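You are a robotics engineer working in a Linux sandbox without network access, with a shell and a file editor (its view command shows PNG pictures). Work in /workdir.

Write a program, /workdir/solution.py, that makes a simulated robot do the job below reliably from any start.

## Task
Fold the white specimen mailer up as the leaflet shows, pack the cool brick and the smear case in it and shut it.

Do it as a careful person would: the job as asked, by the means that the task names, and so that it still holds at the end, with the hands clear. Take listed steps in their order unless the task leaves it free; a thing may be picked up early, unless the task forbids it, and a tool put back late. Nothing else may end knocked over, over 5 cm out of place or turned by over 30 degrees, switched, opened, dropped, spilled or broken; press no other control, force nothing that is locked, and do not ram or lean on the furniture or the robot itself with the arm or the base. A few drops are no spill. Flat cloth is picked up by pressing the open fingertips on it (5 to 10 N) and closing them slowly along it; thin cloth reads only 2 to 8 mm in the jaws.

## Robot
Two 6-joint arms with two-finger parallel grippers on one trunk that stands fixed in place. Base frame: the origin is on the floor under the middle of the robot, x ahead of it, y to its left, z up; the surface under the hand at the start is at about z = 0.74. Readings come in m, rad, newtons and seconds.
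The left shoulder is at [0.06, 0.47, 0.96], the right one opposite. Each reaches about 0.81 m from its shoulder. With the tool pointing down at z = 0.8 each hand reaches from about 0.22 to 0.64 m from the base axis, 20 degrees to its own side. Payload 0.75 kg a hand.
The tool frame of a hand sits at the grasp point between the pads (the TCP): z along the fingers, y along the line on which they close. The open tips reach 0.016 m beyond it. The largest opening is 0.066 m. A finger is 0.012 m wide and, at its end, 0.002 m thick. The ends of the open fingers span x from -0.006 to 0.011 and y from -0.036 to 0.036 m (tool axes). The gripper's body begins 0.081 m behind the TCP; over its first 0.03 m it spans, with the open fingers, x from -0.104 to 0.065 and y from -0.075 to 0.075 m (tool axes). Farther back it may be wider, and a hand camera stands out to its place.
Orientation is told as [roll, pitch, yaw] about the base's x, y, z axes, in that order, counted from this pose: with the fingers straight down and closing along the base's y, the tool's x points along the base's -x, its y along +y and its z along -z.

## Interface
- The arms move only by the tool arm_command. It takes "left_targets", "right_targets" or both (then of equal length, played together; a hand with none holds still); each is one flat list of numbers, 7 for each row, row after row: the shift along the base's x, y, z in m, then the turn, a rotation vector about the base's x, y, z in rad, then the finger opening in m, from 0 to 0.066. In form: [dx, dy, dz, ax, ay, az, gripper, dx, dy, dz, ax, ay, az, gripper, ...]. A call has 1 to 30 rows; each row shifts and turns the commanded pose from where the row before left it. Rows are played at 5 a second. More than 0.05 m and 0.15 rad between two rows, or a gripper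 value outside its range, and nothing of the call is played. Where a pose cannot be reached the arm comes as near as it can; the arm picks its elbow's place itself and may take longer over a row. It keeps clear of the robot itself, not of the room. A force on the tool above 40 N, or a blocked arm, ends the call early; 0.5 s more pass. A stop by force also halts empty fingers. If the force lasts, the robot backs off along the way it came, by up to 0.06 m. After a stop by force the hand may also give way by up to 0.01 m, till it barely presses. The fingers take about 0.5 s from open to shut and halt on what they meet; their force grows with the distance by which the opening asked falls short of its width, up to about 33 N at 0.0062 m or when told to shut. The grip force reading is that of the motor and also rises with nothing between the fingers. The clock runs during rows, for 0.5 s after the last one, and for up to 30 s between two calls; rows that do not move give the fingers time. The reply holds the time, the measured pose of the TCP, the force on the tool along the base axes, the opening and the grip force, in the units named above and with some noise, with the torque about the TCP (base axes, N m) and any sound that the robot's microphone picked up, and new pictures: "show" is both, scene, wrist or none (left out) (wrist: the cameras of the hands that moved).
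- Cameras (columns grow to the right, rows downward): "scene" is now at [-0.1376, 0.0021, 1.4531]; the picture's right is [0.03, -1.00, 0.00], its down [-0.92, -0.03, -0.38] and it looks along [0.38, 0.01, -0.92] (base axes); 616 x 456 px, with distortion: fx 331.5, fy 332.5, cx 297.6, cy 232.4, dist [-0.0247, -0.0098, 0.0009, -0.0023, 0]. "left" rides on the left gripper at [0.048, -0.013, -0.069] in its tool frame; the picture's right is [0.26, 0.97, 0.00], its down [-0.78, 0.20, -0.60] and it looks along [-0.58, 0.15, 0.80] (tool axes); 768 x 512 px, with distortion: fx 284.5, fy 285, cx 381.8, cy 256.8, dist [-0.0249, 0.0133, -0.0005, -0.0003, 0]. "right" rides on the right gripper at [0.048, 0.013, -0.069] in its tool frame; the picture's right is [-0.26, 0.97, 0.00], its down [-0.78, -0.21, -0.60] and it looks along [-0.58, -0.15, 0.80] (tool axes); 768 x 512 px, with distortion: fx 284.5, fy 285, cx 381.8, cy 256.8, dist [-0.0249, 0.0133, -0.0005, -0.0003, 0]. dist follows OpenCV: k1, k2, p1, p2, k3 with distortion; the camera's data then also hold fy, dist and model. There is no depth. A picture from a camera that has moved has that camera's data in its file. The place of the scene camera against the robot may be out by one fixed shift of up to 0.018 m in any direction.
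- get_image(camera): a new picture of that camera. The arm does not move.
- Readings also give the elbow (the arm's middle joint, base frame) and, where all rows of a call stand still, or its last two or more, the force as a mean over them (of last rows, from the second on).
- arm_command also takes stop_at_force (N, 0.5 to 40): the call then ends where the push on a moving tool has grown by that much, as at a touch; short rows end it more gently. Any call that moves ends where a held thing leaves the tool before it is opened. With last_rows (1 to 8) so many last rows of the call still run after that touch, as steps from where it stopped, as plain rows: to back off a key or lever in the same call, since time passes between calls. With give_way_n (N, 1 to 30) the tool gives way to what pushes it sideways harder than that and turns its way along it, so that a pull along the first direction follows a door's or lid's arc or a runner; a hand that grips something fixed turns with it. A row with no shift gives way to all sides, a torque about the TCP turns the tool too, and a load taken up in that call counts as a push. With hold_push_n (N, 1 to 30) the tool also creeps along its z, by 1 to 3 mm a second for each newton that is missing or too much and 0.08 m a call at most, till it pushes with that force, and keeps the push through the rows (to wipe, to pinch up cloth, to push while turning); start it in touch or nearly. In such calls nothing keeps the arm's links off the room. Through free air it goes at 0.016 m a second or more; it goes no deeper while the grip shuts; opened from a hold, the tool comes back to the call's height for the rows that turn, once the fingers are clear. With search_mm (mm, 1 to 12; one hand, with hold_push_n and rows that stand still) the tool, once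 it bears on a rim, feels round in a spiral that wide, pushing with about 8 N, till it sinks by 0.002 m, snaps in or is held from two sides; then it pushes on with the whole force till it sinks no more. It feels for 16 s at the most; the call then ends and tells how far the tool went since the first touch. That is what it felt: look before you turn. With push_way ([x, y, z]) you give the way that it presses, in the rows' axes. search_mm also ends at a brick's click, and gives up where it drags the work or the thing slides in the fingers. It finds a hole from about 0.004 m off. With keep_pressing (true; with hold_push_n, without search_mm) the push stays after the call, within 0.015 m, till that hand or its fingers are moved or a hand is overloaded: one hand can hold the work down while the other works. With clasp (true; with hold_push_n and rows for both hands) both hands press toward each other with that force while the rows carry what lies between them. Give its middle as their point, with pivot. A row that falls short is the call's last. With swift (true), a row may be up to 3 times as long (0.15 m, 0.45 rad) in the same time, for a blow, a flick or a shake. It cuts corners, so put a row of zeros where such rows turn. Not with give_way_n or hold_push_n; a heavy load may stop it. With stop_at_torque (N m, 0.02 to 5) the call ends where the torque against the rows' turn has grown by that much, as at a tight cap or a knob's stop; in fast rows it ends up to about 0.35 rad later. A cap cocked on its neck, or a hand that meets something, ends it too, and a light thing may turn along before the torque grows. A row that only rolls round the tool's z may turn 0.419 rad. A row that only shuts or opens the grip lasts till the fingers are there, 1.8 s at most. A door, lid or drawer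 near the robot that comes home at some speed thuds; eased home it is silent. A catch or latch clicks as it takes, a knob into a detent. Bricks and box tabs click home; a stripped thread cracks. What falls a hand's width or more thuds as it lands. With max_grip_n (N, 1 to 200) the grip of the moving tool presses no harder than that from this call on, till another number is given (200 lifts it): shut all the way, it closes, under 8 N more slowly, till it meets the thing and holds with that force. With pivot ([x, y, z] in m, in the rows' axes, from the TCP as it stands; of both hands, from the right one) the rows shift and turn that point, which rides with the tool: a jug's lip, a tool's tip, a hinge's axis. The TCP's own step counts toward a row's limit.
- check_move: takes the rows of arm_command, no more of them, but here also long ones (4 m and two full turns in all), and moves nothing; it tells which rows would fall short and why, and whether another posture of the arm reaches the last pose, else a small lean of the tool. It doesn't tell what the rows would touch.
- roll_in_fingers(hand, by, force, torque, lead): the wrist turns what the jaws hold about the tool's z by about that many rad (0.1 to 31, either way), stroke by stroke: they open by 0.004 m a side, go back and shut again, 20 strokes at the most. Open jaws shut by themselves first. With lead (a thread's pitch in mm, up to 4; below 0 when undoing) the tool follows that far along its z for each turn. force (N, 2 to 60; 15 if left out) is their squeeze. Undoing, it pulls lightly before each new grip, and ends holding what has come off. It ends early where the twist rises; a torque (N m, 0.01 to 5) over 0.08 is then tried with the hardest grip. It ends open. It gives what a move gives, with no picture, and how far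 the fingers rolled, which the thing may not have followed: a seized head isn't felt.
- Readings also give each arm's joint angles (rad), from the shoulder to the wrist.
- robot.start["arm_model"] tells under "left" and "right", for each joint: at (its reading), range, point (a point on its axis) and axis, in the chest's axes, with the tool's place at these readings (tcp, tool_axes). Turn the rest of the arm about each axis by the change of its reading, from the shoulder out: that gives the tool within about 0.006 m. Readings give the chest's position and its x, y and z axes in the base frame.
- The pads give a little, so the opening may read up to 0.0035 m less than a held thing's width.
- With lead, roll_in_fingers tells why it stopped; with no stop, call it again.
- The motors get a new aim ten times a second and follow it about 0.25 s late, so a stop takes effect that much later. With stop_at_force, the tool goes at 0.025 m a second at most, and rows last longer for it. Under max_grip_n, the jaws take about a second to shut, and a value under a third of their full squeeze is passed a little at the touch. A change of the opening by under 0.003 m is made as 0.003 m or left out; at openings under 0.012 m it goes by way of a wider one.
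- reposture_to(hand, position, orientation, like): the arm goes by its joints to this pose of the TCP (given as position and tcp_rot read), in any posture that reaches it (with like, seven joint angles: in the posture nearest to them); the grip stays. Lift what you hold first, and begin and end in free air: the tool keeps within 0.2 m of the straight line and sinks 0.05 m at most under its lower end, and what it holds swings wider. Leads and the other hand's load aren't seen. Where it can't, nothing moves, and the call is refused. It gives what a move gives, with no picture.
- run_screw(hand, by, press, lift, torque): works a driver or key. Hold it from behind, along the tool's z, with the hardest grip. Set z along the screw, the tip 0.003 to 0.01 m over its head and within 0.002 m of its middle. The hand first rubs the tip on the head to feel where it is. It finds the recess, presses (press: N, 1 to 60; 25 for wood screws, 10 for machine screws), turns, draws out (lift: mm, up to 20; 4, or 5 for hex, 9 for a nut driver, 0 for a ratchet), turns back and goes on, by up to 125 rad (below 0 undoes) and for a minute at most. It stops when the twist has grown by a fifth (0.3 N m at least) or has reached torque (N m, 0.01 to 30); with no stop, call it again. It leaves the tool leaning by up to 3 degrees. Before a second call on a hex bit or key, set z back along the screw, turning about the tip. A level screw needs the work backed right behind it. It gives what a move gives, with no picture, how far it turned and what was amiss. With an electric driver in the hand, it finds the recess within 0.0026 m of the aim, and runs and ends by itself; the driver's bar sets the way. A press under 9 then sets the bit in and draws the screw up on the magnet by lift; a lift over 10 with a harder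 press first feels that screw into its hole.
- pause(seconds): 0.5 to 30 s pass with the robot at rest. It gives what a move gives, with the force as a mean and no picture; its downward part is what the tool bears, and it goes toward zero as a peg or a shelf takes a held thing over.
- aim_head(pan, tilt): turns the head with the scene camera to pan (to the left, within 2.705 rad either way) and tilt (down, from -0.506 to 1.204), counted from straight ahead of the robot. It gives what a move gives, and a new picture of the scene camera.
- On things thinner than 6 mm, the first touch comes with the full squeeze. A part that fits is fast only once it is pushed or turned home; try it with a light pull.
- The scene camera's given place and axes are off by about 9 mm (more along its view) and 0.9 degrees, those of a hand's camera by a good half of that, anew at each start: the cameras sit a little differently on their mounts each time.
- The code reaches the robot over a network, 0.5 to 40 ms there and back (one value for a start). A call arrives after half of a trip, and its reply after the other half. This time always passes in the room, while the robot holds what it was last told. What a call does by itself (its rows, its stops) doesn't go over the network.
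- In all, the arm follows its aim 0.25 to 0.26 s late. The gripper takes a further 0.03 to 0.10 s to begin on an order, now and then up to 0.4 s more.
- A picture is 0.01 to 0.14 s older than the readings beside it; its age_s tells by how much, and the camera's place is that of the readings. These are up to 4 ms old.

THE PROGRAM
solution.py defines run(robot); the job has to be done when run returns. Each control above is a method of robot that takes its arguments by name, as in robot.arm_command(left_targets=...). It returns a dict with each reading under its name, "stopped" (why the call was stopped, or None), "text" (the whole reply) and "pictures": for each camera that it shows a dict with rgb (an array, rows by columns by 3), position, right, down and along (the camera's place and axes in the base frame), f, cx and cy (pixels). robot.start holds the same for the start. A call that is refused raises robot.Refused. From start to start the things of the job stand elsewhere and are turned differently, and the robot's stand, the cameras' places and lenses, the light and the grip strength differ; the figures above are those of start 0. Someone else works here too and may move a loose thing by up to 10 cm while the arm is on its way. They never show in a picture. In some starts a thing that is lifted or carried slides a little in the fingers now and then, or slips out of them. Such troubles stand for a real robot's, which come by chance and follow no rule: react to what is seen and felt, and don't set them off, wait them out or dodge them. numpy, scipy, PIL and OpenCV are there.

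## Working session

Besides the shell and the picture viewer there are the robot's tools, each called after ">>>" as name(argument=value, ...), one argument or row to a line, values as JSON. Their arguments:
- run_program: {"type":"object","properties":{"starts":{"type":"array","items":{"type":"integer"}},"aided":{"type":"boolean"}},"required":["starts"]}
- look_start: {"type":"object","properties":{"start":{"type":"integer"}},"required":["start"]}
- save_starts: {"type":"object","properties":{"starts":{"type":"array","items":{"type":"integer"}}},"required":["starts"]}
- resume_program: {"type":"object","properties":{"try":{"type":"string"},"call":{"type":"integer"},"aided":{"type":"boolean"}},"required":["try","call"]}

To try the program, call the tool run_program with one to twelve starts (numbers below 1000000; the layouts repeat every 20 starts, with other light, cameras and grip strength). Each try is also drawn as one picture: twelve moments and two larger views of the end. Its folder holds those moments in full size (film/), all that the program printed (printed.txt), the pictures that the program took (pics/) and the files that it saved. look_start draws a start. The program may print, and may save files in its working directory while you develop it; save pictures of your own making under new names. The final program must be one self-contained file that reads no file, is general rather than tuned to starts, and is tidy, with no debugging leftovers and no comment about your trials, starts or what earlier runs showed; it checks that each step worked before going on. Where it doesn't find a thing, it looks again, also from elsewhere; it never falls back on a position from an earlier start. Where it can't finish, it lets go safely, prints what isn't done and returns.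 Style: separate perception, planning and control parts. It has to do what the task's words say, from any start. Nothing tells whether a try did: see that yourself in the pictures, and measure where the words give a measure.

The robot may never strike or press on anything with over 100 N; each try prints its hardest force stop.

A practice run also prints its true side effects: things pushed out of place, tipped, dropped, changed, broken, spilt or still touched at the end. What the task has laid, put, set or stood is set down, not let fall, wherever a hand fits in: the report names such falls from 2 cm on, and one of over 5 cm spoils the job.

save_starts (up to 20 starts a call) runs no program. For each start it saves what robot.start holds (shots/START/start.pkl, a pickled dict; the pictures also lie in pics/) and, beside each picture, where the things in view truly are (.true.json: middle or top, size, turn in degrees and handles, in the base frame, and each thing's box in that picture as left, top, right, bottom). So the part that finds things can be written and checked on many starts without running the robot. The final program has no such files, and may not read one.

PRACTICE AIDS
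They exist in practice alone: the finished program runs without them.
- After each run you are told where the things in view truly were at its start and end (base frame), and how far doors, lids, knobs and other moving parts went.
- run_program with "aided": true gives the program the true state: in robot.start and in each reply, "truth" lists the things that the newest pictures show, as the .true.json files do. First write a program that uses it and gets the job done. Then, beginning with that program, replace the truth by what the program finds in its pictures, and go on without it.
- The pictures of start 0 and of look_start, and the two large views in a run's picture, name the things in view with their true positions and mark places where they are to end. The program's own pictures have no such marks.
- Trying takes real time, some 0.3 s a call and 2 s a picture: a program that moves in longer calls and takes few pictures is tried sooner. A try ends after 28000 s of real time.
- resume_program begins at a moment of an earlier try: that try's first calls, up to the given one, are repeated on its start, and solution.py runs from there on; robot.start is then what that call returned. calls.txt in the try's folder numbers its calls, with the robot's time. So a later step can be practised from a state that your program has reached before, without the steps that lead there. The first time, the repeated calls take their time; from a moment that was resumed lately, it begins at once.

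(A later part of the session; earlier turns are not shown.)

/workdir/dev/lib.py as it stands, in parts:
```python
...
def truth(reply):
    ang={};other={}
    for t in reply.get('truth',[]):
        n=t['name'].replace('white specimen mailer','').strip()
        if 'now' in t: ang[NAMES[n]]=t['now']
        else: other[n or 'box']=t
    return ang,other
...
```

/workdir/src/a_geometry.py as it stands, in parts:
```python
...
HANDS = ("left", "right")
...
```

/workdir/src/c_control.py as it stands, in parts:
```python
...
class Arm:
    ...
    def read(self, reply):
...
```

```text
truly, parts that move: white specimen mailer right back ear turns from 90 (shut) to 0 (open) degrees: 0 at the start, -52.6 to 154.8 on the way, 89.5 at the end; white specimen mailer right lid wing turns from 90 (shut) to 0 (open) degrees: 0 at the start, -5 to 158.9 on the way, 92.5 at the end; white specimen mailer right wall top turns from 90 (shut) to 0 (open) degrees: 0 at the start, 0 to 99 on the way, 91.9 at the end; white specimen mailer right outer wall turns from 90 (shut) to 0 (open) degrees: -0 at the start, -0 to 90.5 on the way, 89.5 at the end; white specimen mailer right inner wall turns from 90 (shut) to 0 (open) degrees: 0 at the start, 0 to 109.5 on the way, 87.4 at the end; white specimen mailer back wall turns from 90 (shut) to 0 (open) degrees: -0 at the start, -0 to 91.3 on the way, 91.3 at the end; white specimen mailer lid turns from 90 (shut) to 0 (open) degrees: -0 at the start, -55.1 to 91.1 on the way, 91.1 at the end; white specimen mailer right front ear turns from 90 (shut) to 0 (open) degrees: -0 at the start, -28.3 to 152.4 on the way, 89.5 at the end
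The mailer is folded, packed and shut.

start 503: the program ran to its end; ended at 1506 s after 625 calls; force stops 0; side effects: none; picture: runs/127_start503/film.png
truly, at the start (base frame, m): white specimen mailer middle [0.325, -0.107, 0.741], turned -94.0 degrees; cool brick middle [0.267, 0.185, 0.748], turned -101.0 degrees; white specimen mailer inside top [0.329, -0.108, 0.743], turned -94.0 degrees; smear case middle [0.312, -0.568, 0.748], turned 140.0 degrees; white specimen mailer left outer wall middle [0.333, 0.02, 0.741], turned to -0.0 degrees (shut 90.0, open 0.0); white specimen mailer left wall top middle [0.335, 0.052, 0.741], turned to 0.0 degrees (shut 90.0, open 0.0); white specimen mailer left back ear middle [0.416, 0.007, 0.741], turned to 0.0 degrees (shut 90.0, open 0.0); white specimen mailer left inner wall middle [0.337, 0.084, 0.741], turned to 0.0 degrees (shut 90.0, open 0.0); white specimen mailer left front ear middle [0.248, 0.017, 0.741], turned to -0.0 degrees (shut 90.0, open 0.0); white specimen mailer back wall middle [0.411, -0.113, 0.741], turned to -0.0 degrees (shut 90.0, open 0.0); white specimen mailer left lid wing middle [0.502, -0.01, 0.741], turned to 0.0 degrees (shut 90.0, open 0.0); white specimen mailer front wall middle [0.24, -0.102, 0.741], turned to 0.0 degrees (shut 90.0, open 0.0); white specimen mailer lid middle [0.494, -0.118, 0.741], turned to -0.0 degrees (shut 90.0, open 0.0); white specimen mailer right inner wall middle [0.313, -0.299, 0.741], turned to 0.0 degrees (shut 90.0, open 0.0); white specimen mailer right back ear middle [0.402, -0.232, 0.741], turned to 0.0 degrees (shut 90.0, open 0.0); white specimen mailer right outer wall middle [0.317, -0.235, 0.741], turned to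 -0.0 degrees (shut 90.0, open 0.0)
truly, at the end (base frame, m): white specimen mailer middle [0.395, -0.009, 0.741], turned -90.0 degrees; white specimen mailer right wall top middle [0.394, -0.105, 0.799], turned to 91.8 degrees (shut 90.0, open 0.0); white specimen mailer left wall top middle [0.395, 0.086, 0.799], turned to 92.5 degrees (shut 90.0, open 0.0); white specimen mailer right outer wall middle [0.394, -0.108, 0.771], turned to 89.5 degrees (shut 90.0, open 0.0); white specimen mailer left front ear middle [0.363, 0.086, 0.769], turned to 89.5 degrees (shut 90.0, open 0.0); white specimen mailer right inner wall middle [0.394, -0.101, 0.771], turned to 87.5 degrees (shut 90.0, open 0.0); white specimen mailer left outer wall middle [0.395, 0.089, 0.771], turned to 89.5 degrees (shut 90.0, open 0.0); white specimen mailer right lid wing middle [0.394, -0.095, 0.776], turned to 93.2 degrees (shut 90.0, open 0.0); white specimen mailer left inner wall middle [0.395, 0.082, 0.771], turned to 86.8 degrees (shut 90.0, open 0.0); white specimen mailer left lid wing middle [0.396, 0.076, 0.776], turned to 93.3 degrees (shut 90.0, open 0.0)
truly, parts that move: white specimen mailer left outer wall turns from 90 (shut) to 0 (open) degrees: -0 at the start, -2.5 to 90.4 on the way, 89.5 at the end; white specimen mailer left wall top turns from 90 (shut) to 0 (open) degrees: 0 at the start, -0.3 to 100.2 on the way, 92.5 at the end; white specimen mailer left back ear turns from 90 (shut) to 0 (open) degrees: 0 at the start, -72.6 to 152.4 on the way, 89.5 at the end; white specimen mailer left inner wall turns from 90 (shut) to 0 (open) degrees: 0 at the start, 0 to 110.2 on the way, 86.8 at the end; white specimen mailer left front ear turns from 90 (shut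) to 0 (open) degrees: -0 at the start, -25.3 to 150.4 on the way, 89.5 at the end; white specimen mailer back wall turns from 90 (shut) to 0 (open) degrees: -0 at the start, -0 to 91.3 on the way, 91.2 at the end; white specimen mailer left lid wing turns from 90 (shut) to 0 (open) degrees: 0 at the start, -0.1 to 158.5 on the way, 93.3 at the end; white specimen mailer front wall turns from 90 (shut) to 0 (open) degrees: 0 at the start, 0 to 147.5 on the way, 89.3 at the end
Setback while trying to set the cool brick aside: the cool brick is not in the jaws
The mailer is folded, packed and shut.

start 504: the program ran to its end; ended at 1537 s after 630 calls; force stops 0; side effects: none; picture: runs/127_start504/film.png
truly, at the start (base frame, m): white specimen mailer middle [0.327, 0.024, 0.741], turned -105.0 degrees; cool brick middle [0.434, 0.419, 0.748], turned -84.0 degrees; white specimen mailer inside top [0.33, 0.023, 0.743], turned -105.0 degrees; smear case middle [0.369, -0.388, 0.748], turned 101.0 degrees; white specimen mailer right wall top middle [0.284, -0.13, 0.741], turned to 0.0 degrees (shut 90.0, open 0.0); white specimen mailer right outer wall middle [0.293, -0.099, 0.741], turned to -0.0 degrees (shut 90.0, open 0.0); white specimen mailer right inner wall middle [0.275, -0.16, 0.741], turned to 0.0 degrees (shut 90.0, open 0.0); white specimen mailer right back ear middle [0.376, -0.114, 0.741], turned to 0.0 degrees (shut 90.0, open 0.0); white specimen mailer left outer wall middle [0.361, 0.147, 0.741], turned to -0.0 degrees (shut 90.0, open 0.0); white specimen mailer left wall top middle [0.369, 0.178, 0.741], turned to 0.0 degrees (shut 90.0, open 0.0); white specimen mailer right front ear middle [0.213, -0.069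, 0.741], turned to -0.0 degrees (shut 90.0, open 0.0); white specimen mailer left front ear middle [0.277, 0.162, 0.741], turned to -0.0 degrees (shut 90.0, open 0.0); white specimen mailer right lid wing middle [0.462, -0.126, 0.741], turned to 0.0 degrees (shut 90.0, open 0.0); white specimen mailer left inner wall middle [0.378, 0.209, 0.741], turned to 0.0 degrees (shut 90.0, open 0.0); white specimen mailer left back ear middle [0.44, 0.117, 0.741], turned to 0.0 degrees (shut 90.0, open 0.0); white specimen mailer back wall middle [0.409, 0.001, 0.741], turned to -0.0 degrees (shut 90.0, open 0.0)
truly, at the end (base frame, m): white specimen mailer middle [0.39, -0.012, 0.741], turned -92.0 degrees; white specimen mailer right wall top middle [0.388, -0.108, 0.799], turned to 91.8 degrees (shut 90.0, open 0.0); white specimen mailer right outer wall middle [0.387, -0.111, 0.771], turned to 89.5 degrees (shut 90.0, open 0.0); white specimen mailer left wall top middle [0.393, 0.083, 0.799], turned to 91.1 degrees (shut 90.0, open 0.0); white specimen mailer right inner wall middle [0.388, -0.104, 0.771], turned to 87.5 degrees (shut 90.0, open 0.0); white specimen mailer right lid wing middle [0.388, -0.098, 0.776], turned to 92.6 degrees (shut 90.0, open 0.0); white specimen mailer left front ear middle [0.361, 0.084, 0.77], turned to 89.5 degrees (shut 90.0, open 0.0); white specimen mailer left outer wall middle [0.393, 0.086, 0.771], turned to 89.5 degrees (shut 90.0, open 0.0); white specimen mailer left inner wall middle [0.393, 0.079, 0.771], turned to 88.2 degrees (shut 90.0, open 0.0); white specimen mailer left lid wing middle [0.393, 0.073, 0.776], turned to 93.1 degrees (shut 90.0, open 0.0); white specimen mailer lid middle [0.391, -0.012, 0.797],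 turned to 91.1 degrees (shut 90.0, open 0.0)
truly, parts that move: white specimen mailer right wall top turns from 90 (shut) to 0 (open) degrees: 0 at the start, 0 to 99.7 on the way, 91.8 at the end; white specimen mailer right outer wall turns from 90 (shut) to 0 (open) degrees: -0 at the start, -0 to 90.5 on the way, 89.5 at the end; white specimen mailer right inner wall turns from 90 (shut) to 0 (open) degrees: 0 at the start, -1.1 to 105.8 on the way, 87.5 at the end; white specimen mailer right back ear turns from 90 (shut) to 0 (open) degrees: 0 at the start, -73 to 153.6 on the way, 89.5 at the end; white specimen mailer left outer wall turns from 90 (shut) to 0 (open) degrees: -0 at the start, -1.8 to 90.5 on the way, 89.5 at the end; white specimen mailer left wall top turns from 90 (shut) to 0 (open) degrees: 0 at the start, -0.3 to 99.7 on the way, 91.1 at the end; white specimen mailer right front ear turns from 90 (shut) to 0 (open) degrees: -0 at the start, -27.7 to 152.8 on the way, 89.5 at the end; white specimen mailer left front ear turns from 90 (shut) to 0 (open) degrees: -0 at the start, -27.7 to 153.9 on the way, 89.5 at the end
The mailer is folded, packed and shut.

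start 505: the program ran to its end; ended at 1461 s after 616 calls; force stops 1, the hardest at 40 N; side effects: none; picture: runs/127_start505/film.png
truly, at the start (base frame, m): white specimen mailer middle [0.326, -0.029, 0.741], turned -74.0 degrees; cool brick middle [0.347, 0.246, 0.748], turned -126.0 degrees; white specimen mailer inside top [0.33, -0.028, 0.743], turned -74.0 degrees; smear case middle [0.437, -0.31, 0.748], turned 123.0 degrees; white specimen mailer left back ear middle [0.373, 0.109, 0.741], turned to 0.0 degrees (shut 90.0, open 0.0); white specimen mailer left outer wall middle [0.29, 0.093, 0.741], turned to -0.0 degrees (shut 90.0, open 0.0); white specimen mailer left wall top middle [0.281, 0.124, 0.741], turned to 0.0 degrees (shut 90.0, open 0.0); white specimen mailer left inner wall middle [0.272, 0.155, 0.741], turned to 0.0 degrees (shut 90.0, open 0.0); white specimen mailer right inner wall middle [0.379, -0.213, 0.741], turned to 0.0 degrees (shut 90.0, open 0.0); white specimen mailer right wall top middle [0.37, -0.183, 0.741], turned to 0.0 degrees (shut 90.0, open 0.0); white specimen mailer right outer wall middle [0.361, -0.152, 0.741], turned to -0.0 degrees (shut 90.0, open 0.0); white specimen mailer left lid wing middle [0.459, 0.122, 0.741], turned to 0.0 degrees (shut 90.0, open 0.0); white specimen mailer back wall middle [0.408, -0.005, 0.741], turned to -0.0 degrees (shut 90.0, open 0.0); white specimen mailer right front ear middle [0.278, -0.168, 0.741], turned to -0.0 degrees (shut 90.0, open 0.0); white specimen mailer left front ear middle [0.211, 0.062, 0.741], turned to -0.0 degrees (shut 90.0, open 0.0); white specimen mailer right back ear middle [0.44, -0.121, 0.741], turned to 0.0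 degrees (shut 90.0, open 0.0)
truly, at the end (base frame, m): white specimen mailer middle [0.393, -0.003, 0.741], turned -92.0 degrees; white specimen mailer right wall top middle [0.389, -0.098, 0.799], turned to 91.8 degrees (shut 90.0, open 0.0); white specimen mailer left wall top middle [0.396, 0.092, 0.799], turned to 91.7 degrees (shut 90.0, open 0.0); white specimen mailer left front ear middle [0.364, 0.093, 0.77], turned to 89.5 degrees (shut 90.0, open 0.0); white specimen mailer right outer wall middle [0.389, -0.101, 0.771], turned to 89.5 degrees (shut 90.0, open 0.0); white specimen mailer left outer wall middle [0.396, 0.096, 0.771], turned to 89.5 degrees (shut 90.0, open 0.0); white specimen mailer right inner wall middle [0.389, -0.094, 0.771], turned to 87.5 degrees (shut 90.0, open 0.0); white specimen mailer right lid wing middle [0.39, -0.09, 0.776], turned to 89.1 degrees (shut 90.0, open 0.0); white specimen mailer left inner wall middle [0.396, 0.088, 0.771], turned to 87.6 degrees (shut 90.0, open 0.0); white specimen mailer left lid wing middle [0.396, 0.083, 0.776], turned to 93.0 degrees (shut 90.0, open 0.0)
truly, parts that move: white specimen mailer left back ear turns from 90 (shut) to 0 (open) degrees: 0 at the start, -68.6 to 154.3 on the way, 89.5 at the end; white specimen mailer left outer wall turns from 90 (shut) to 0 (open) degrees: -0 at the start, -2.5 to 90.5 on the way, 89.5 at the end; white specimen mailer left wall top turns from 90 (shut) to 0 (open) degrees: 0 at the start, -0.3 to 100.3 on the way, 91.7 at the end; white specimen mailer left inner wall turns from 90 (shut) to 0 (open) degrees: 0 at the start, 0 to 108 on the way, 87.6 at the end; white specimen mailer right inner wall turns from 90 (shut) to 0 (open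) degrees: 0 at the start, 0 to 109.1 on the way, 87.5 at the end; white specimen mailer right wall top turns from 90 (shut) to 0 (open) degrees: 0 at the start, 0 to 99.3 on the way, 91.8 at the end; white specimen mailer right outer wall turns from 90 (shut) to 0 (open) degrees: -0 at the start, -0 to 90.5 on the way, 89.5 at the end; white specimen mailer left lid wing turns from 90 (shut) to 0 (open) degrees: 0 at the start, -0.1 to 158.2 on the way, 93 at the end
The mailer is folded, packed and shut.

start 506: the program ran to its end; ended at 1453 s after 606 calls; force stops 0; side effects: none; picture: runs/127_start506/film.png
truly, at the start (base frame, m): white specimen mailer middle [0.35, 0.063, 0.741], turned -106.0 degrees; cool brick middle [0.367, 0.44, 0.748], turned -18.0 degrees; white specimen mailer inside top [0.354, 0.062, 0.743], turned -106.0 degrees; smear case middle [0.342, -0.222, 0.748], turned 19.0 degrees; white specimen mailer right outer wall middle [0.315, -0.06, 0.741], turned to -0.0 degrees (shut 90.0, open 0.0); white specimen mailer right wall top middle [0.307, -0.091, 0.741], turned to 0.0 degrees (shut 90.0, open 0.0); white specimen mailer right back ear middle [0.398, -0.075, 0.741], turned to 0.0 degrees (shut 90.0, open 0.0); white specimen mailer right inner wall middle [0.298, -0.121, 0.741], turned to 0.0 degrees (shut 90.0, open 0.0); white specimen mailer right front ear middle [0.237, -0.029, 0.741], turned to -0.0 degrees (shut 90.0, open 0.0); white specimen mailer right lid wing middle [0.485, -0.088, 0.741], turned to 0.0 degrees (shut 90.0, open 0.0); white specimen mailer back wall middle [0.433, 0.04, 0.741], turned to -0.0 degrees (shut 90.0, open 0.0); white specimen mailer front wall middle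 [0.268, 0.086, 0.741], turned to 0.0 degrees (shut 90.0, open 0.0); white specimen mailer left front ear middle [0.302, 0.201, 0.741], turned to -0.0 degrees (shut 90.0, open 0.0); white specimen mailer left wall top middle [0.394, 0.217, 0.741], turned to 0.0 degrees (shut 90.0, open 0.0); white specimen mailer left inner wall middle [0.403, 0.247, 0.741], turned to 0.0 degrees (shut 90.0, open 0.0); white specimen mailer lid middle [0.513, 0.017, 0.741], turned to -0.0 degrees (shut 90.0, open 0.0)
truly, at the end (base frame, m): white specimen mailer middle [0.39, 0.001, 0.741], turned -91.0 degrees; white specimen mailer right wall top middle [0.389, -0.094, 0.799], turned to 90.8 degrees (shut 90.0, open 0.0); white specimen mailer left wall top middle [0.391, 0.097, 0.799], turned to 91.1 degrees (shut 90.0, open 0.0); white specimen mailer right outer wall middle [0.389, -0.097, 0.771], turned to 89.5 degrees (shut 90.0, open 0.0); white specimen mailer left front ear middle [0.359, 0.097, 0.77], turned to 89.5 degrees (shut 90.0, open 0.0); white specimen mailer right inner wall middle [0.389, -0.09, 0.771], turned to 88.5 degrees (shut 90.0, open 0.0); white specimen mailer right lid wing middle [0.389, -0.084, 0.776], turned to 93.0 degrees (shut 90.0, open 0.0); white specimen mailer left outer wall middle [0.391, 0.1, 0.771], turned to 89.5 degrees (shut 90.0, open 0.0); white specimen mailer left inner wall middle [0.391, 0.093, 0.771], turned to 88.2 degrees (shut 90.0, open 0.0); white specimen mailer left lid wing middle [0.391, 0.088, 0.776], turned to 92.2 degrees (shut 90.0, open 0.0)
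truly, parts that move: white specimen mailer right outer wall turns from 90 (shut) to 0 (open) degrees: -0 at the start, -0 to 90.5 on the way, 89.5 at the end; white specimen mailer right wall top turns from 90 (shut) to 0 (open) degrees: 0 at the start, 0 to 100.2 on the way, 90.8 at the end; white specimen mailer right back ear turns from 90 (shut) to 0 (open) degrees: 0 at the start, -69.9 to 154.4 on the way, 89.5 at the end; white specimen mailer right inner wall turns from 90 (shut) to 0 (open) degrees: 0 at the start, 0 to 110.2 on the way, 88.5 at the end; white specimen mailer right front ear turns from 90 (shut) to 0 (open) degrees: -0 at the start, -27.1 to 153.6 on the way, 89.5 at the end; white specimen mailer right lid wing turns from 90 (shut) to 0 (open) degrees: 0 at the start, -4.8 to 158.3 on the way, 93 at the end; white specimen mailer back wall turns from 90 (shut) to 0 (open) degrees: -0 at the start, -0 to 91.3 on the way, 91.2 at the end; white specimen mailer front wall turns from 90 (shut) to 0 (open) degrees: 0 at the start, 0 to 148.1 on the way, 89.2 at the end
Setback while trying to set the smear case aside: the smear case is not in the jaws
The mailer is folded, packed and shut.

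start 507: the program ran to its end; ended at 1454 s after 607 calls; force stops 0; side effects: none; picture: runs/127_start507/film.png
truly, at the start (base frame, m): white specimen mailer middle [0.318, -0.129, 0.741], turned -88.0 degrees; cool brick middle [0.271, 0.16, 0.748], turned 122.0 degrees; white specimen mailer inside top [0.322, -0.129, 0.743], turned -88.0 degrees; smear case middle [0.465, -0.397, 0.748], turned 137.0 degrees; white specimen mailer left inner wall middle [0.312, 0.062, 0.741], turned to 0.0 degrees (shut 90.0, open 0.0); white specimen mailer left wall top middle [0.313, 0.03, 0.741], turned to 0.0 degrees (shut 90.0, open 0.0); white specimen mailer left outer wall middle [0.314, -0.002, 0.741], turned to -0.0 degrees (shut 90.0, open 0.0); white specimen mailer left back ear middle [0.398, -0.007, 0.741], turned to 0.0 degrees (shut 90.0, open 0.0); white specimen mailer right inner wall middle [0.323, -0.321, 0.741], turned to 0.0 degrees (shut 90.0, open 0.0); white specimen mailer right wall top middle [0.322, -0.289, 0.741], turned to 0.0 degrees (shut 90.0, open 0.0); white specimen mailer right outer wall middle [0.321, -0.257, 0.741], turned to -0.0 degrees (shut 90.0, open 0.0); white specimen mailer right back ear middle [0.405, -0.247, 0.741], turned to 0.0 degrees (shut 90.0, open 0.0); white specimen mailer left front ear middle [0.23, -0.012, 0.741], turned to -0.0 degrees (shut 90.0, open 0.0); white specimen mailer left lid wing middle [0.485, -0.016, 0.741], turned to 0.0 degrees (shut 90.0, open 0.0); white specimen mailer right front ear middle [0.237, -0.252, 0.741], turned to -0.0 degrees (shut 90.0, open 0.0); white specimen mailer right lid wing middle [0.491, -0.232, 0.741], turned to 0.0 degrees (shut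 90.0, open 0.0)
truly, at the end (base frame, m): white specimen mailer middle [0.4, -0.008, 0.741], turned -90.0 degrees; white specimen mailer right wall top middle [0.399, -0.103, 0.799], turned to 91.6 degrees (shut 90.0, open 0.0); white specimen mailer left wall top middle [0.4, 0.088, 0.799], turned to 92.9 degrees (shut 90.0, open 0.0); white specimen mailer right outer wall middle [0.399, -0.106, 0.771], turned to 89.5 degrees (shut 90.0, open 0.0); white specimen mailer left front ear middle [0.368, 0.088, 0.77], turned to 89.5 degrees (shut 90.0, open 0.0); white specimen mailer right inner wall middle [0.399, -0.099, 0.771], turned to 87.7 degrees (shut 90.0, open 0.0); white specimen mailer right lid wing middle [0.399, -0.094, 0.776], turned to 92.3 degrees (shut 90.0, open 0.0); white specimen mailer left outer wall middle [0.4, 0.091, 0.771], turned to 89.5 degrees (shut 90.0, open 0.0); white specimen mailer left inner wall middle [0.4, 0.084, 0.771], turned to 86.4 degrees (shut 90.0, open 0.0); white specimen mailer left lid wing middle [0.401, 0.079, 0.776], turned to 92.3 degrees (shut 90.0, open 0.0)
truly, parts that move: white specimen mailer left inner wall turns from 90 (shut) to 0 (open) degrees: 0 at the start, 0 to 108.6 on the way, 86.4 at the end; white specimen mailer left wall top turns from 90 (shut) to 0 (open) degrees: 0 at the start, -0.4 to 100.4 on the way, 92.9 at the end; white specimen mailer left outer wall turns from 90 (shut) to 0 (open) degrees: -0 at the start, -3.2 to 90.5 on the way, 89.5 at the end; white specimen mailer left back ear turns from 90 (shut) to 0 (open) degrees: 0 at the start, -71.6 to 154.4 on the way, 89.5 at the end; white specimen mailer right inner wall turns from 90 (shut) to 0 (open) degrees: 0 at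 the start, -0.1 to 109.5 on the way, 87.7 at the end; white specimen mailer right wall top turns from 90 (shut) to 0 (open) degrees: 0 at the start, 0 to 98.9 on the way, 91.6 at the end; white specimen mailer right outer wall turns from 90 (shut) to 0 (open) degrees: -0 at the start, -0 to 90.5 on the way, 89.5 at the end; white specimen mailer right back ear turns from 90 (shut) to 0 (open) degrees: 0 at the start, -71.6 to 155.5 on the way, 89.5 at the end
The mailer is folded, packed and shut.

start 508: the program ran to its end; ended at 1559 s after 640 calls; force stops 0; side effects: none; picture: runs/127_start508/film.png
truly, at the start (base frame, m): white specimen mailer middle [0.27, -0.028, 0.741], turned -74.0 degrees; cool brick middle [0.23, 0.35, 0.748], turned -82.0 degrees; white specimen mailer inside top [0.274, -0.026, 0.743], turned -74.0 degrees; smear case middle [0.459, -0.21, 0.748], turned -139.0 degrees; white specimen mailer left lid wing middle [0.403, 0.124, 0.741], turned to 0.0 degrees (shut 90.0, open 0.0); white specimen mailer right back ear middle [0.384, -0.119, 0.741], turned to 0.0 degrees (shut 90.0, open 0.0); white specimen mailer left back ear middle [0.317, 0.111, 0.741], turned to 0.0 degrees (shut 90.0, open 0.0); white specimen mailer right inner wall middle [0.323, -0.212, 0.741], turned to 0.0 degrees (shut 90.0, open 0.0); white specimen mailer right wall top middle [0.314, -0.181, 0.741], turned to 0.0 degrees (shut 90.0, open 0.0); white specimen mailer right outer wall middle [0.305, -0.15, 0.741], turned to -0.0 degrees (shut 90.0, open 0.0); white specimen mailer right lid wing middle [0.463, -0.085, 0.741], turned to 0.0 degrees (shut 90.0, open 0.0); white specimen mailer left inner wall middle [0.217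, 0.157, 0.741], turned to 0.0 degrees (shut 90.0, open 0.0); white specimen mailer left wall top middle [0.225, 0.126, 0.741], turned to 0.0 degrees (shut 90.0, open 0.0); white specimen mailer left outer wall middle [0.234, 0.095, 0.741], turned to -0.0 degrees (shut 90.0, open 0.0); white specimen mailer lid middle [0.433, 0.019, 0.741], turned to -0.0 degrees (shut 90.0, open 0.0); white specimen mailer back wall middle [0.352, -0.004, 0.741], turned to -0.0 degrees (shut 90.0, open 0.0)
truly, at the end (base frame, m): white specimen mailer middle [0.394, -0.005, 0.741], turned -88.0 degrees; white specimen mailer left wall top middle [0.391, 0.09, 0.799], turned to 92.5 degrees (shut 90.0, open 0.0); white specimen mailer right wall top middle [0.397, -0.1, 0.799], turned to 91.1 degrees (shut 90.0, open 0.0); white specimen mailer left front ear middle [0.359, 0.089, 0.77], turned to 89.5 degrees (shut 90.0, open 0.0); white specimen mailer left outer wall middle [0.391, 0.094, 0.771], turned to 89.5 degrees (shut 90.0, open 0.0); white specimen mailer right outer wall middle [0.397, -0.103, 0.771], turned to 89.5 degrees (shut 90.0, open 0.0); white specimen mailer left inner wall middle [0.391, 0.087, 0.771], turned to 86.8 degrees (shut 90.0, open 0.0); white specimen mailer right inner wall middle [0.397, -0.096, 0.771], turned to 88.2 degrees (shut 90.0, open 0.0); white specimen mailer left lid wing middle [0.392, 0.081, 0.776], turned to 92.6 degrees (shut 90.0, open 0.0); white specimen mailer right lid wing middle [0.397, -0.091, 0.776], turned to 92.1 degrees (shut 90.0, open 0.0)
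truly, parts that move: white specimen mailer left lid wing turns from 90 (shut) to 0 (open) degrees: 0 at the start, 0 to 159.8 on the way, 92.6 at the end; white specimen mailer right back ear turns from 90 (shut) to 0 (open) degrees: 0 at the start, -51.4 to 153.4 on the way, 89.5 at the end; white specimen mailer left back ear turns from 90 (shut) to 0 (open) degrees: 0 at the start, -51.4 to 153.2 on the way, 89.5 at the end; white specimen mailer right inner wall turns from 90 (shut) to 0 (open) degrees: 0 at the start, 0 to 108.6 on the way, 88.2 at the end; white specimen mailer right wall top turns from 90 (shut) to 0 (open) degrees: 0 at the start, 0 to 98.9 on the way, 91.1 at the end; white specimen mailer right outer wall turns from 90 (shut) to 0 (open) degrees: -0 at the start, -0 to 90.5 on the way, 89.5 at the end; white specimen mailer right lid wing turns from 90 (shut) to 0 (open) degrees: 0 at the start, -5.7 to 156.5 on the way, 92.1 at the end; white specimen mailer left inner wall turns from 90 (shut) to 0 (open) degrees: 0 at the start, 0 to 98.9 on the way, 86.8 at the end
Setback while trying to pack the smear case: the smear case is not in the jaws
The mailer is folded, packed and shut.

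start 509: the program ran to its end; ended at 1432 s after 599 calls; force stops 0; side effects: none; picture: runs/127_start509/film.png
truly, at the start (base frame, m): white specimen mailer middle [0.309, 0.097, 0.741], turned -86.0 degrees; cool brick middle [0.395, 0.396, 0.748], turned 88.0 degrees; white specimen mailer inside top [0.313, 0.097, 0.743], turned -86.0 degrees; smear case middle [0.449, -0.249, 0.748], turned -138.0 degrees; white specimen mailer left wall top middle [0.298, 0.257, 0.741], turned to 0.0 degrees (shut 90.0, open 0.0); white specimen mailer left inner wall middle [0.296, 0.288, 0.741], turned to 0.0 degrees (shut 90.0, open 0.0); white specimen mailer left outer wall middle [0.3, 0.224, 0.741], turned to -0.0 degrees (shut 90.0, open 0.0); white specimen mailer right wall top middle [0.32, -0.062, 0.741], turned to 0.0 degrees (shut 90.0, open 0.0); white specimen mailer left back ear middle [0.385, 0.223, 0.741], turned to 0.0 degrees (shut 90.0, open 0.0); white specimen mailer right inner wall middle [0.323, -0.094, 0.741], turned to 0.0 degrees (shut 90.0, open 0.0); white specimen mailer right outer wall middle [0.318, -0.03, 0.741], turned to -0.0 degrees (shut 90.0, open 0.0); white specimen mailer right front ear middle [0.234, -0.028, 0.741], turned to -0.0 degrees (shut 90.0, open 0.0); white specimen mailer left front ear middle [0.217, 0.211, 0.741], turned to -0.0 degrees (shut 90.0, open 0.0); white specimen mailer right back ear middle [0.402, -0.017, 0.741], turned to 0.0 degrees (shut 90.0, open 0.0); white specimen mailer left lid wing middle [0.472, 0.217, 0.741], turned to 0.0 degrees (shut 90.0, open 0.0); white specimen mailer back wall middle [0.395, 0.103, 0.741], turned to -0.0 degrees (shut 90.0, open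 0.0)
truly, at the end (base frame, m): white specimen mailer middle [0.4, -0.002, 0.741], turned -90.0 degrees; white specimen mailer inside top [0.404, -0.002, 0.743], turned -90.0 degrees; white specimen mailer right wall top middle [0.401, -0.097, 0.799], turned to 90.8 degrees (shut 90.0, open 0.0); white specimen mailer left wall top middle [0.399, 0.093, 0.799], turned to 91.6 degrees (shut 90.0, open 0.0); white specimen mailer right outer wall middle [0.401, -0.101, 0.771], turned to 89.5 degrees (shut 90.0, open 0.0); white specimen mailer left front ear middle [0.367, 0.093, 0.77], turned to 89.5 degrees (shut 90.0, open 0.0); white specimen mailer left outer wall middle [0.399, 0.096, 0.771], turned to 89.5 degrees (shut 90.0, open 0.0); white specimen mailer right inner wall middle [0.401, -0.094, 0.771], turned to 88.5 degrees (shut 90.0, open 0.0); white specimen mailer right lid wing middle [0.401, -0.088, 0.776], turned to 94.3 degrees (shut 90.0, open 0.0); white specimen mailer left inner wall middle [0.399, 0.089, 0.771], turned to 87.7 degrees (shut 90.0, open 0.0); white specimen mailer left lid wing middle [0.399, 0.084, 0.776], turned to 92.3 degrees (shut 90.0, open 0.0)
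truly, parts that move: white specimen mailer left wall top turns from 90 (shut) to 0 (open) degrees: 0 at the start, -0.4 to 100.3 on the way, 91.6 at the end; white specimen mailer left inner wall turns from 90 (shut) to 0 (open) degrees: 0 at the start, 0 to 105.7 on the way, 87.7 at the end; white specimen mailer left outer wall turns from 90 (shut) to 0 (open) degrees: -0 at the start, -3.1 to 90.5 on the way, 89.5 at the end; white specimen mailer right wall top turns from 90 (shut) to 0 (open) degrees: 0 at the start, 0 to 99.2 on the way, 90.8 at the end; white specimen mailer left back ear turns from 90 (shut) to 0 (open) degrees: 0 at the start, -48.7 to 153.7 on the way, 89.5 at the end; white specimen mailer right inner wall turns from 90 (shut) to 0 (open) degrees: 0 at the start, 0 to 109.8 on the way, 88.5 at the end; white specimen mailer right outer wall turns from 90 (shut) to 0 (open) degrees: -0 at the start, -0 to 90.5 on the way, 89.5 at the end; white specimen mailer right front ear turns from 90 (shut) to 0 (open) degrees: -0 at the start, -26.6 to 153.5 on the way, 89.6 at the end
The mailer is folded, packed and shut.
```

```bash
cd /workdir && cat > /tmp/w.py <<'E'
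import sys,glob,cv2,numpy as np
rows=[]
for run in sorted(glob.glob(f'/workdir/runs/{sys.argv[1]}_*')):
    fs=sorted(glob.glob(run+'/pics/*_left.png'))
    t=np.hstack([cv2.imread(f)[30:300,220:520][::-1,::-1] for f in fs[-2:]]).copy()
    cv2.putText(t,run[-3:],(5,25),0,0.8,(0,0,255),2); rows.append(t)
while len(rows)%3: rows.append(rows[0]*0)
cv2.imwrite('/tmp/a.png',np.vstack([np.hstack(rows[i:i+3]) for i in range(0,len(rows),3)]))
E
python3 /tmp/w.py 127; for s in 503 506; do echo $s; ls runs/127_start$s/pics | grep png | sed -n 17,42p | tr '\n' ' '; echo; done; for s in 500 508; do echo $s; ls runs/127_start$s/pics | grep png | tail -52 | head -36| tr '\n' ' '; echo; done
```

```text
503
052_right.png 056_right.png 059_right.png 062_scene.png 063_scene.png 064_scene.png 066_left.png 074_left.png 085_scene.png 087_left.png 101_left.png 106_scene.png 115_scene.png 116_left.png 117_right.png 119_scene.png 122_scene.png 123_right.png 135_scene.png 136_right.png 148_scene.png 149_right.png 161_scene.png 162_right.png 180_scene.png 181_left.png 
506
049_right.png 053_right.png 056_right.png 060_scene.png 061_scene.png 062_scene.png 064_right.png 075_scene.png 077_right.png 092_right.png 098_scene.png 107_scene.png 108_left.png 109_right.png 111_scene.png 114_scene.png 115_right.png 127_scene.png 128_right.png 140_scene.png 141_right.png 159_scene.png 160_left.png 161_right.png 164_scene.png 173_scene.png 
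500
440_left.png 441_right.png 443_scene.png 469_scene.png 470_left.png 471_right.png 473_scene.png 482_scene.png 483_left.png 484_right.png 486_left.png 492_scene.png 493_left.png 494_right.png 497_scene.png 499_left.png 505_scene.png 506_right.png 508_scene.png 514_left.png 516_scene.png 517_left.png 518_right.png 520_right.png 525_scene.png 526_left.png 528_scene.png 534_right.png 536_scene.png 537_left.png 538_right.png 540_scene.png 549_scene.png 550_left.png 551_right.png 553_scene.png 
508
468_left.png 469_right.png 471_scene.png 496_scene.png 497_left.png 498_right.png 500_scene.png 509_scene.png 510_left.png 511_right.png 513_left.png 518_scene.png 519_right.png 521_scene.png 527_left.png 529_scene.png 530_left.png 531_right.png 533_right.png 539_scene.png 540_left.png 541_right.png 544_scene.png 546_right.png 552_scene.png 553_left.png 555_scene.png 562_right.png 564_scene.png 565_left.png 566_right.png 568_scene.png 577_scene.png 578_left.png 579_right.png 581_scene.png 
```

View /tmp/a.png

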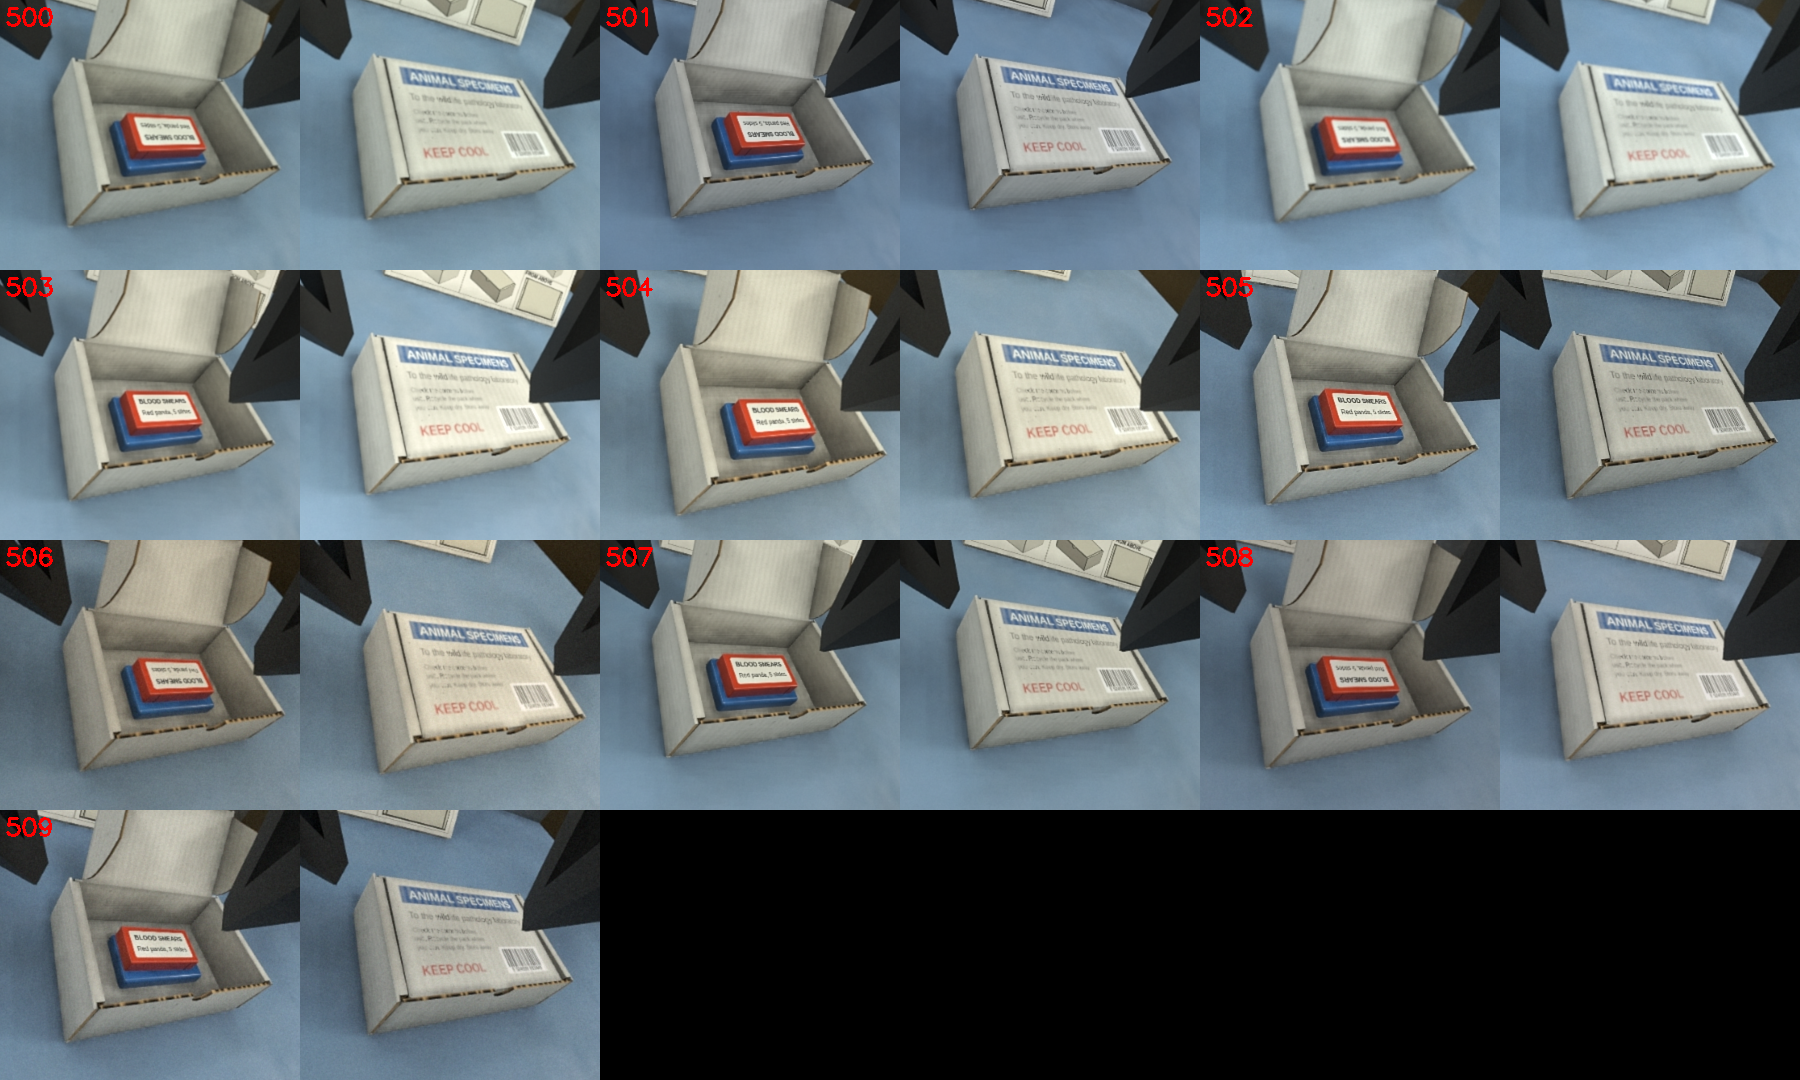

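```bash
cd /workdir && python3 - <<'E'
import cv2,numpy as np
S={500:['482_scene','486_left','492_scene','499_left'],503:['064_scene','066_left','074_left','085_scene','087_left'],506:['062_scene','064_right','075_scene','077_right'],508:['529_scene','533_right','539_scene','546_right']}
rows=[]
for s,fs in S.items():
    ims=[cv2.resize(cv2.imread(f'runs/127_start{s}/pics/{f}.png'),(400,290)) for f in fs]
    while len(ims)<5: ims.append(ims[0]*0)
    rows.append(np.hstack(ims))
cv2.imwrite('/tmp/a.png',np.vstack(rows))
E
sed -n 52,80p runs/127_start503/calls.txt | tr '\n' ';'; echo; echo; sed -n 52,72p runs/127_start506/calls.txt | tr '\n' ';'; echo; echo;  sed -n 445,470p runs/127_start500/calls.txt | tr '\n' ';'; echo; echo; sed -n 490,515p runs/127_start508/calls.txt | tr '\n' ';'; grep -n "def set_aside" -A22 src/f_fold.py src/e_job.py
```

```text
52 78.3 s get_image;53 78.5 s get_image;54 81.8 s arm_command;55 81.8 s get_image;56 85.3 s arm_command;57 87.0 s arm_command;58 90.0 s arm_command;59 91.5 s arm_command;60 93.1 s arm_command;61 93.1 s get_image;62 95.2 s arm_command;63 97.1 s arm_command;64 98.8 s arm_command;65 100.0 s arm_command;66 102.8 s arm_command;67 105.2 s arm_command;68 110.0 s arm_command;69 110.0 s get_image;70 114.1 s arm_command;71 114.1 s get_image;72 116.2 s arm_command;73 117.9 s arm_command;74 119.6 s arm_command;75 120.8 s arm_command;76 123.7 s arm_command;77 125.5 s arm_command;78 126.8 s arm_command;79 128.0 s arm_command;80 129.1 s arm_command;

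52 77.0 s get_image;53 77.1 s get_image;54 80.2 s arm_command;55 80.2 s get_image;56 82.2 s arm_command;57 84.1 s arm_command;58 86.5 s arm_command;59 87.6 s arm_command;60 91.0 s arm_command;61 93.9 s arm_command;62 98.2 s arm_command;63 98.2 s get_image;64 100.7 s arm_command;65 100.7 s get_image;66 102.8 s arm_command;67 104.7 s arm_command;68 107.0 s arm_command;69 108.1 s arm_command;70 111.2 s arm_command;71 112.5 s arm_command;72 114.0 s arm_command;

445 1114.2 s arm_command;446 1114.2 s get_image;447 1116.3 s arm_command;448 1118.2 s arm_command;449 1122.1 s arm_command;450 1124.1 s arm_command;451 1128.5 s arm_command;452 1128.5 s get_image;453 1128.5 s get_image;454 1128.5 s get_image;455 1134.8 s arm_command;456 1137.3 s arm_command;457 1137.3 s get_image;458 1143.2 s arm_command;459 1143.2 s get_image;460 1145.1 s arm_command;461 1147.0 s arm_command;462 1148.7 s arm_command;463 1150.9 s arm_command;464 1153.4 s arm_command;465 1153.4 s get_image;466 1153.4 s get_image;467 1159.4 s arm_command;468 1159.4 s get_image;469 1162.1 s arm_command;470 1163.2 s arm_command;

490 1216.6 s arm_command;491 1216.6 s get_image;492 1218.7 s arm_command;493 1220.6 s arm_command;494 1224.2 s arm_command;495 1226.1 s arm_command;496 1230.3 s arm_command;497 1230.3 s get_image;498 1230.3 s get_image;499 1230.3 s get_image;500 1236.5 s arm_command;501 1239.0 s arm_command;502 1239.1 s get_image;503 1243.2 s arm_command;504 1243.2 s get_image;505 1245.3 s arm_command;506 1247.0 s arm_command;507 1248.9 s arm_command;508 1251.1 s arm_command;509 1253.6 s arm_command;510 1253.6 s get_image;511 1253.7 s get_image;512 1260.3 s arm_command;513 1260.3 s get_image;514 1263.0 s arm_command;515 1264.2 s arm_command;src/f_fold.py:444:    def set_aside(self, item):
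src/f_fold.py-445-        """Moves an item out of the room that the folding needs."""
src/f_fold.py-446-        self.pick(item)
src/f_fold.py-447-        hand = item.hand
src/f_fold.py-448-        others = [other.pose.p for other in self.items if other.pose is not None]
src/f_fold.py-449-        spots = [table_pose(x, 0.44 * SIDE[hand], turn, self.mailer.pose.p[2])
src/f_fold.py-450-                 for x in (0.36, 0.30, 0.44, 0.50) for turn in np.radians(np.arange(0, 360, 30))]
src/f_fold.py-451-        spot = max((spot for spot in spots if all(np.linalg.norm(spot.p - p) > 0.11 for p in others)),
src/f_fold.py-452-                   key=lambda spot: min(0.4, *(ease(hand, (spot @ item.grip).shifted((0, 0, z))) for z in (0, 0.08)))
src/f_fold.py-453-                   - 0.02 * (spot @ item.grip).gap(self.rig.tool(hand))[1] - abs(spot.p[0] - 0.36))
src/f_fold.py-454-        self.slide(hand, mm(0, 0, 35))
src/f_fold.py-455-        self.move(hand, (spot @ item.grip).shifted(mm(0, 0, 30)))
src/f_fold.py-456-        self.set_down(item, spot)
src/f_fold.py-457-
src/f_fold.py-458-    def pack(self, item):
src/f_fold.py-459-        """Lays an item in the middle of the mailer, on what is in there already, with its length from side to side."""
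src/f_fold.py-460-        self.pick(item)
src/f_fold.py-461-        hand = item.hand
src/f_fold.py-462-        self.slide(hand, mm(0, 0, 85))
src/f_fold.py-463-        self.check_load(hand, item)
src/f_fold.py-464-        self.stand_back(OTHER[hand])
src/f_fold.py-465-        self.measure()
src/f_fold.py-466-        u, v, level = self.stack_top
```

View /tmp/a.png

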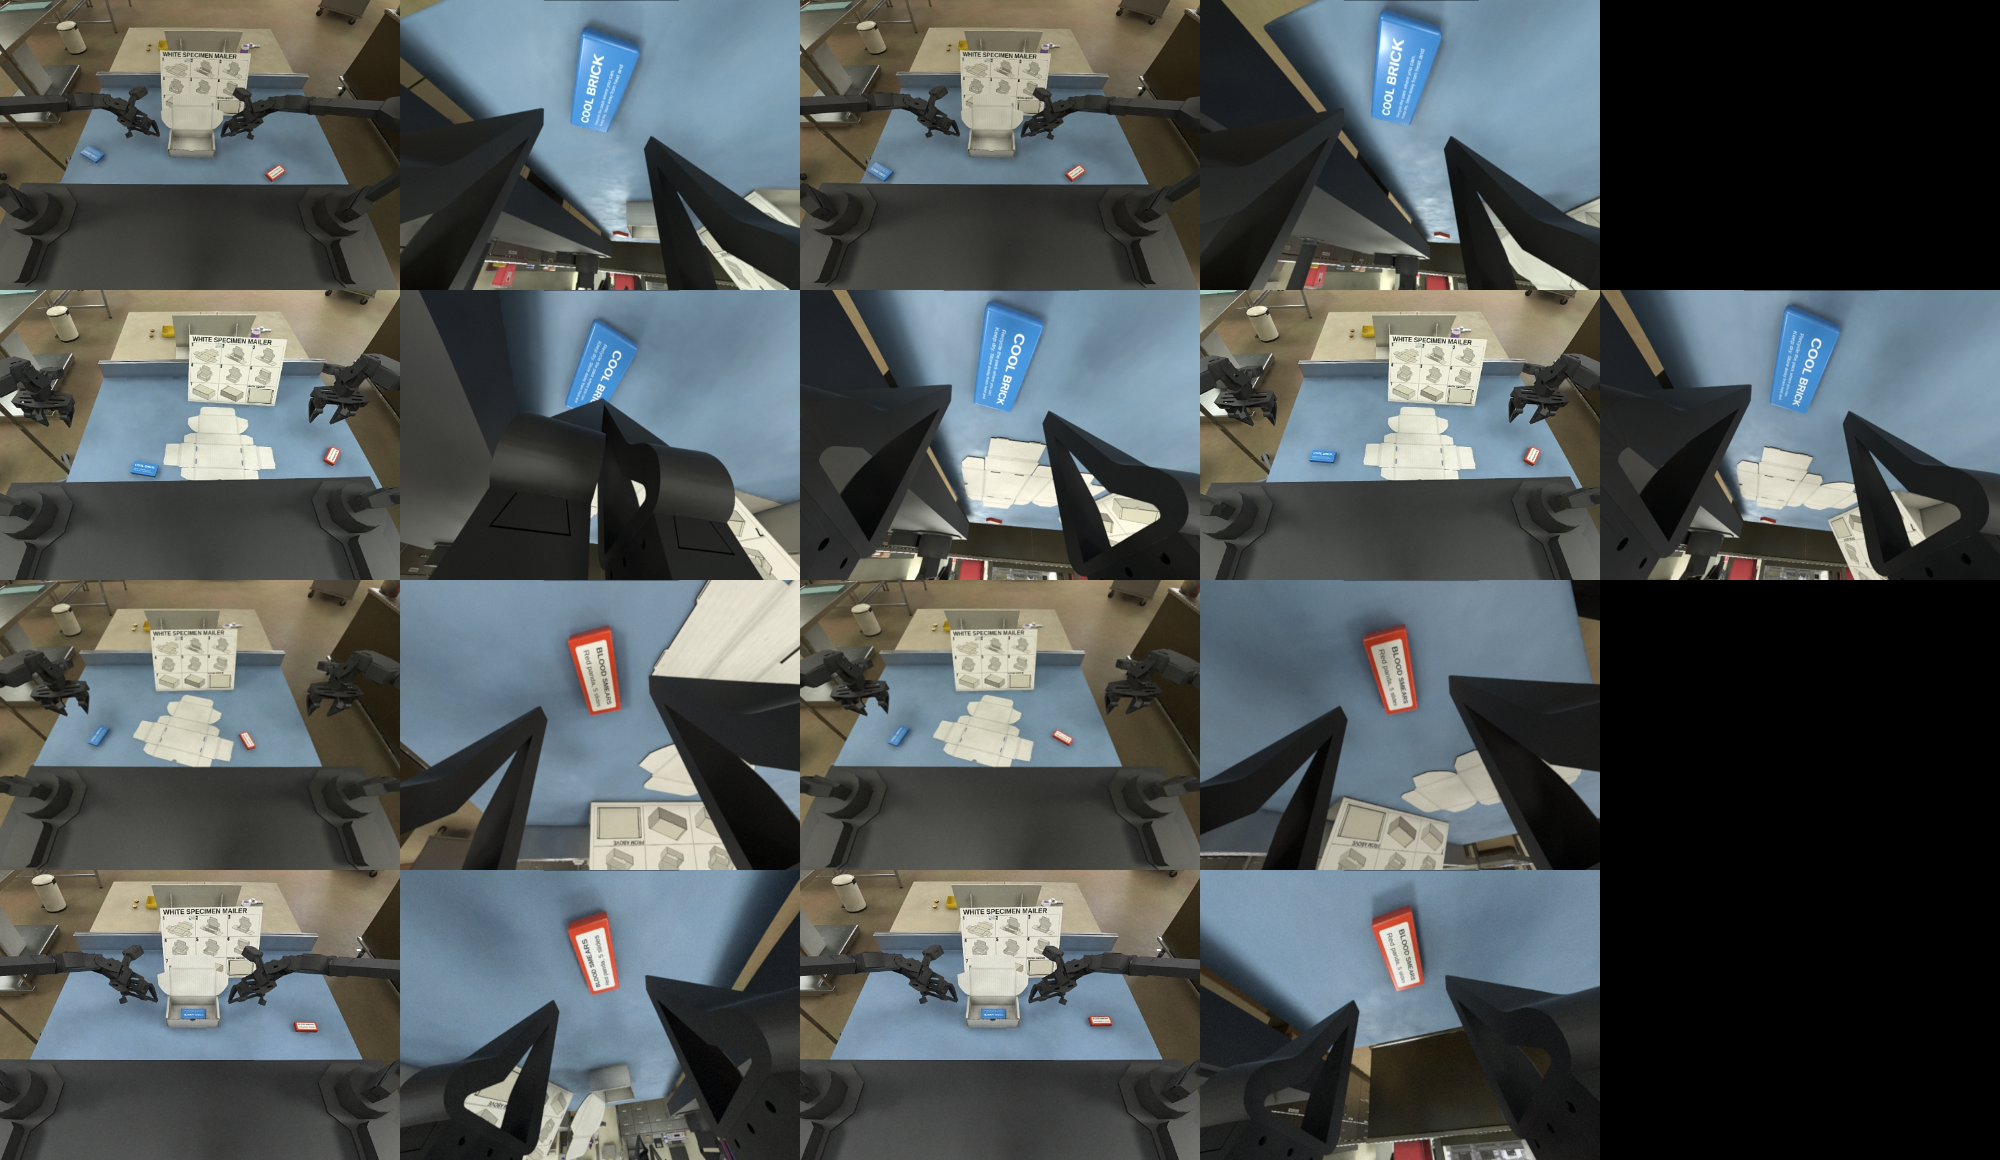

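```bash
cd /workdir && cat > solution.py <<'E'
exec(open('/workdir/dev/lib.py').read())
def run(robot):
    s=robot.start; O={}; ims=[]
    for c in ('scene','left','right'):
        r=robot.get_image(camera=c); O.update(truth(r)[1]); ims.append(cv2.resize(np.asarray(r['pictures'][c]['rgb'])[...,::-1],(700,480)))
    cv2.imwrite('probe.png',np.hstack(ims))
    for n in ('cool brick','smear case'):
        if n in O: print(n,O[n]['centre'],O[n].get('yaw'),O[n].get('tilt'))
    for h in HANDS: print(h,s[h+'_position'],'w',s[h+'_width'],'gf',s[h+'_grip_force'])
    print(s['stopped'],[l for l in s['text'].split('\n') if 'heard' in l])
E
```

```text
(no output)
```

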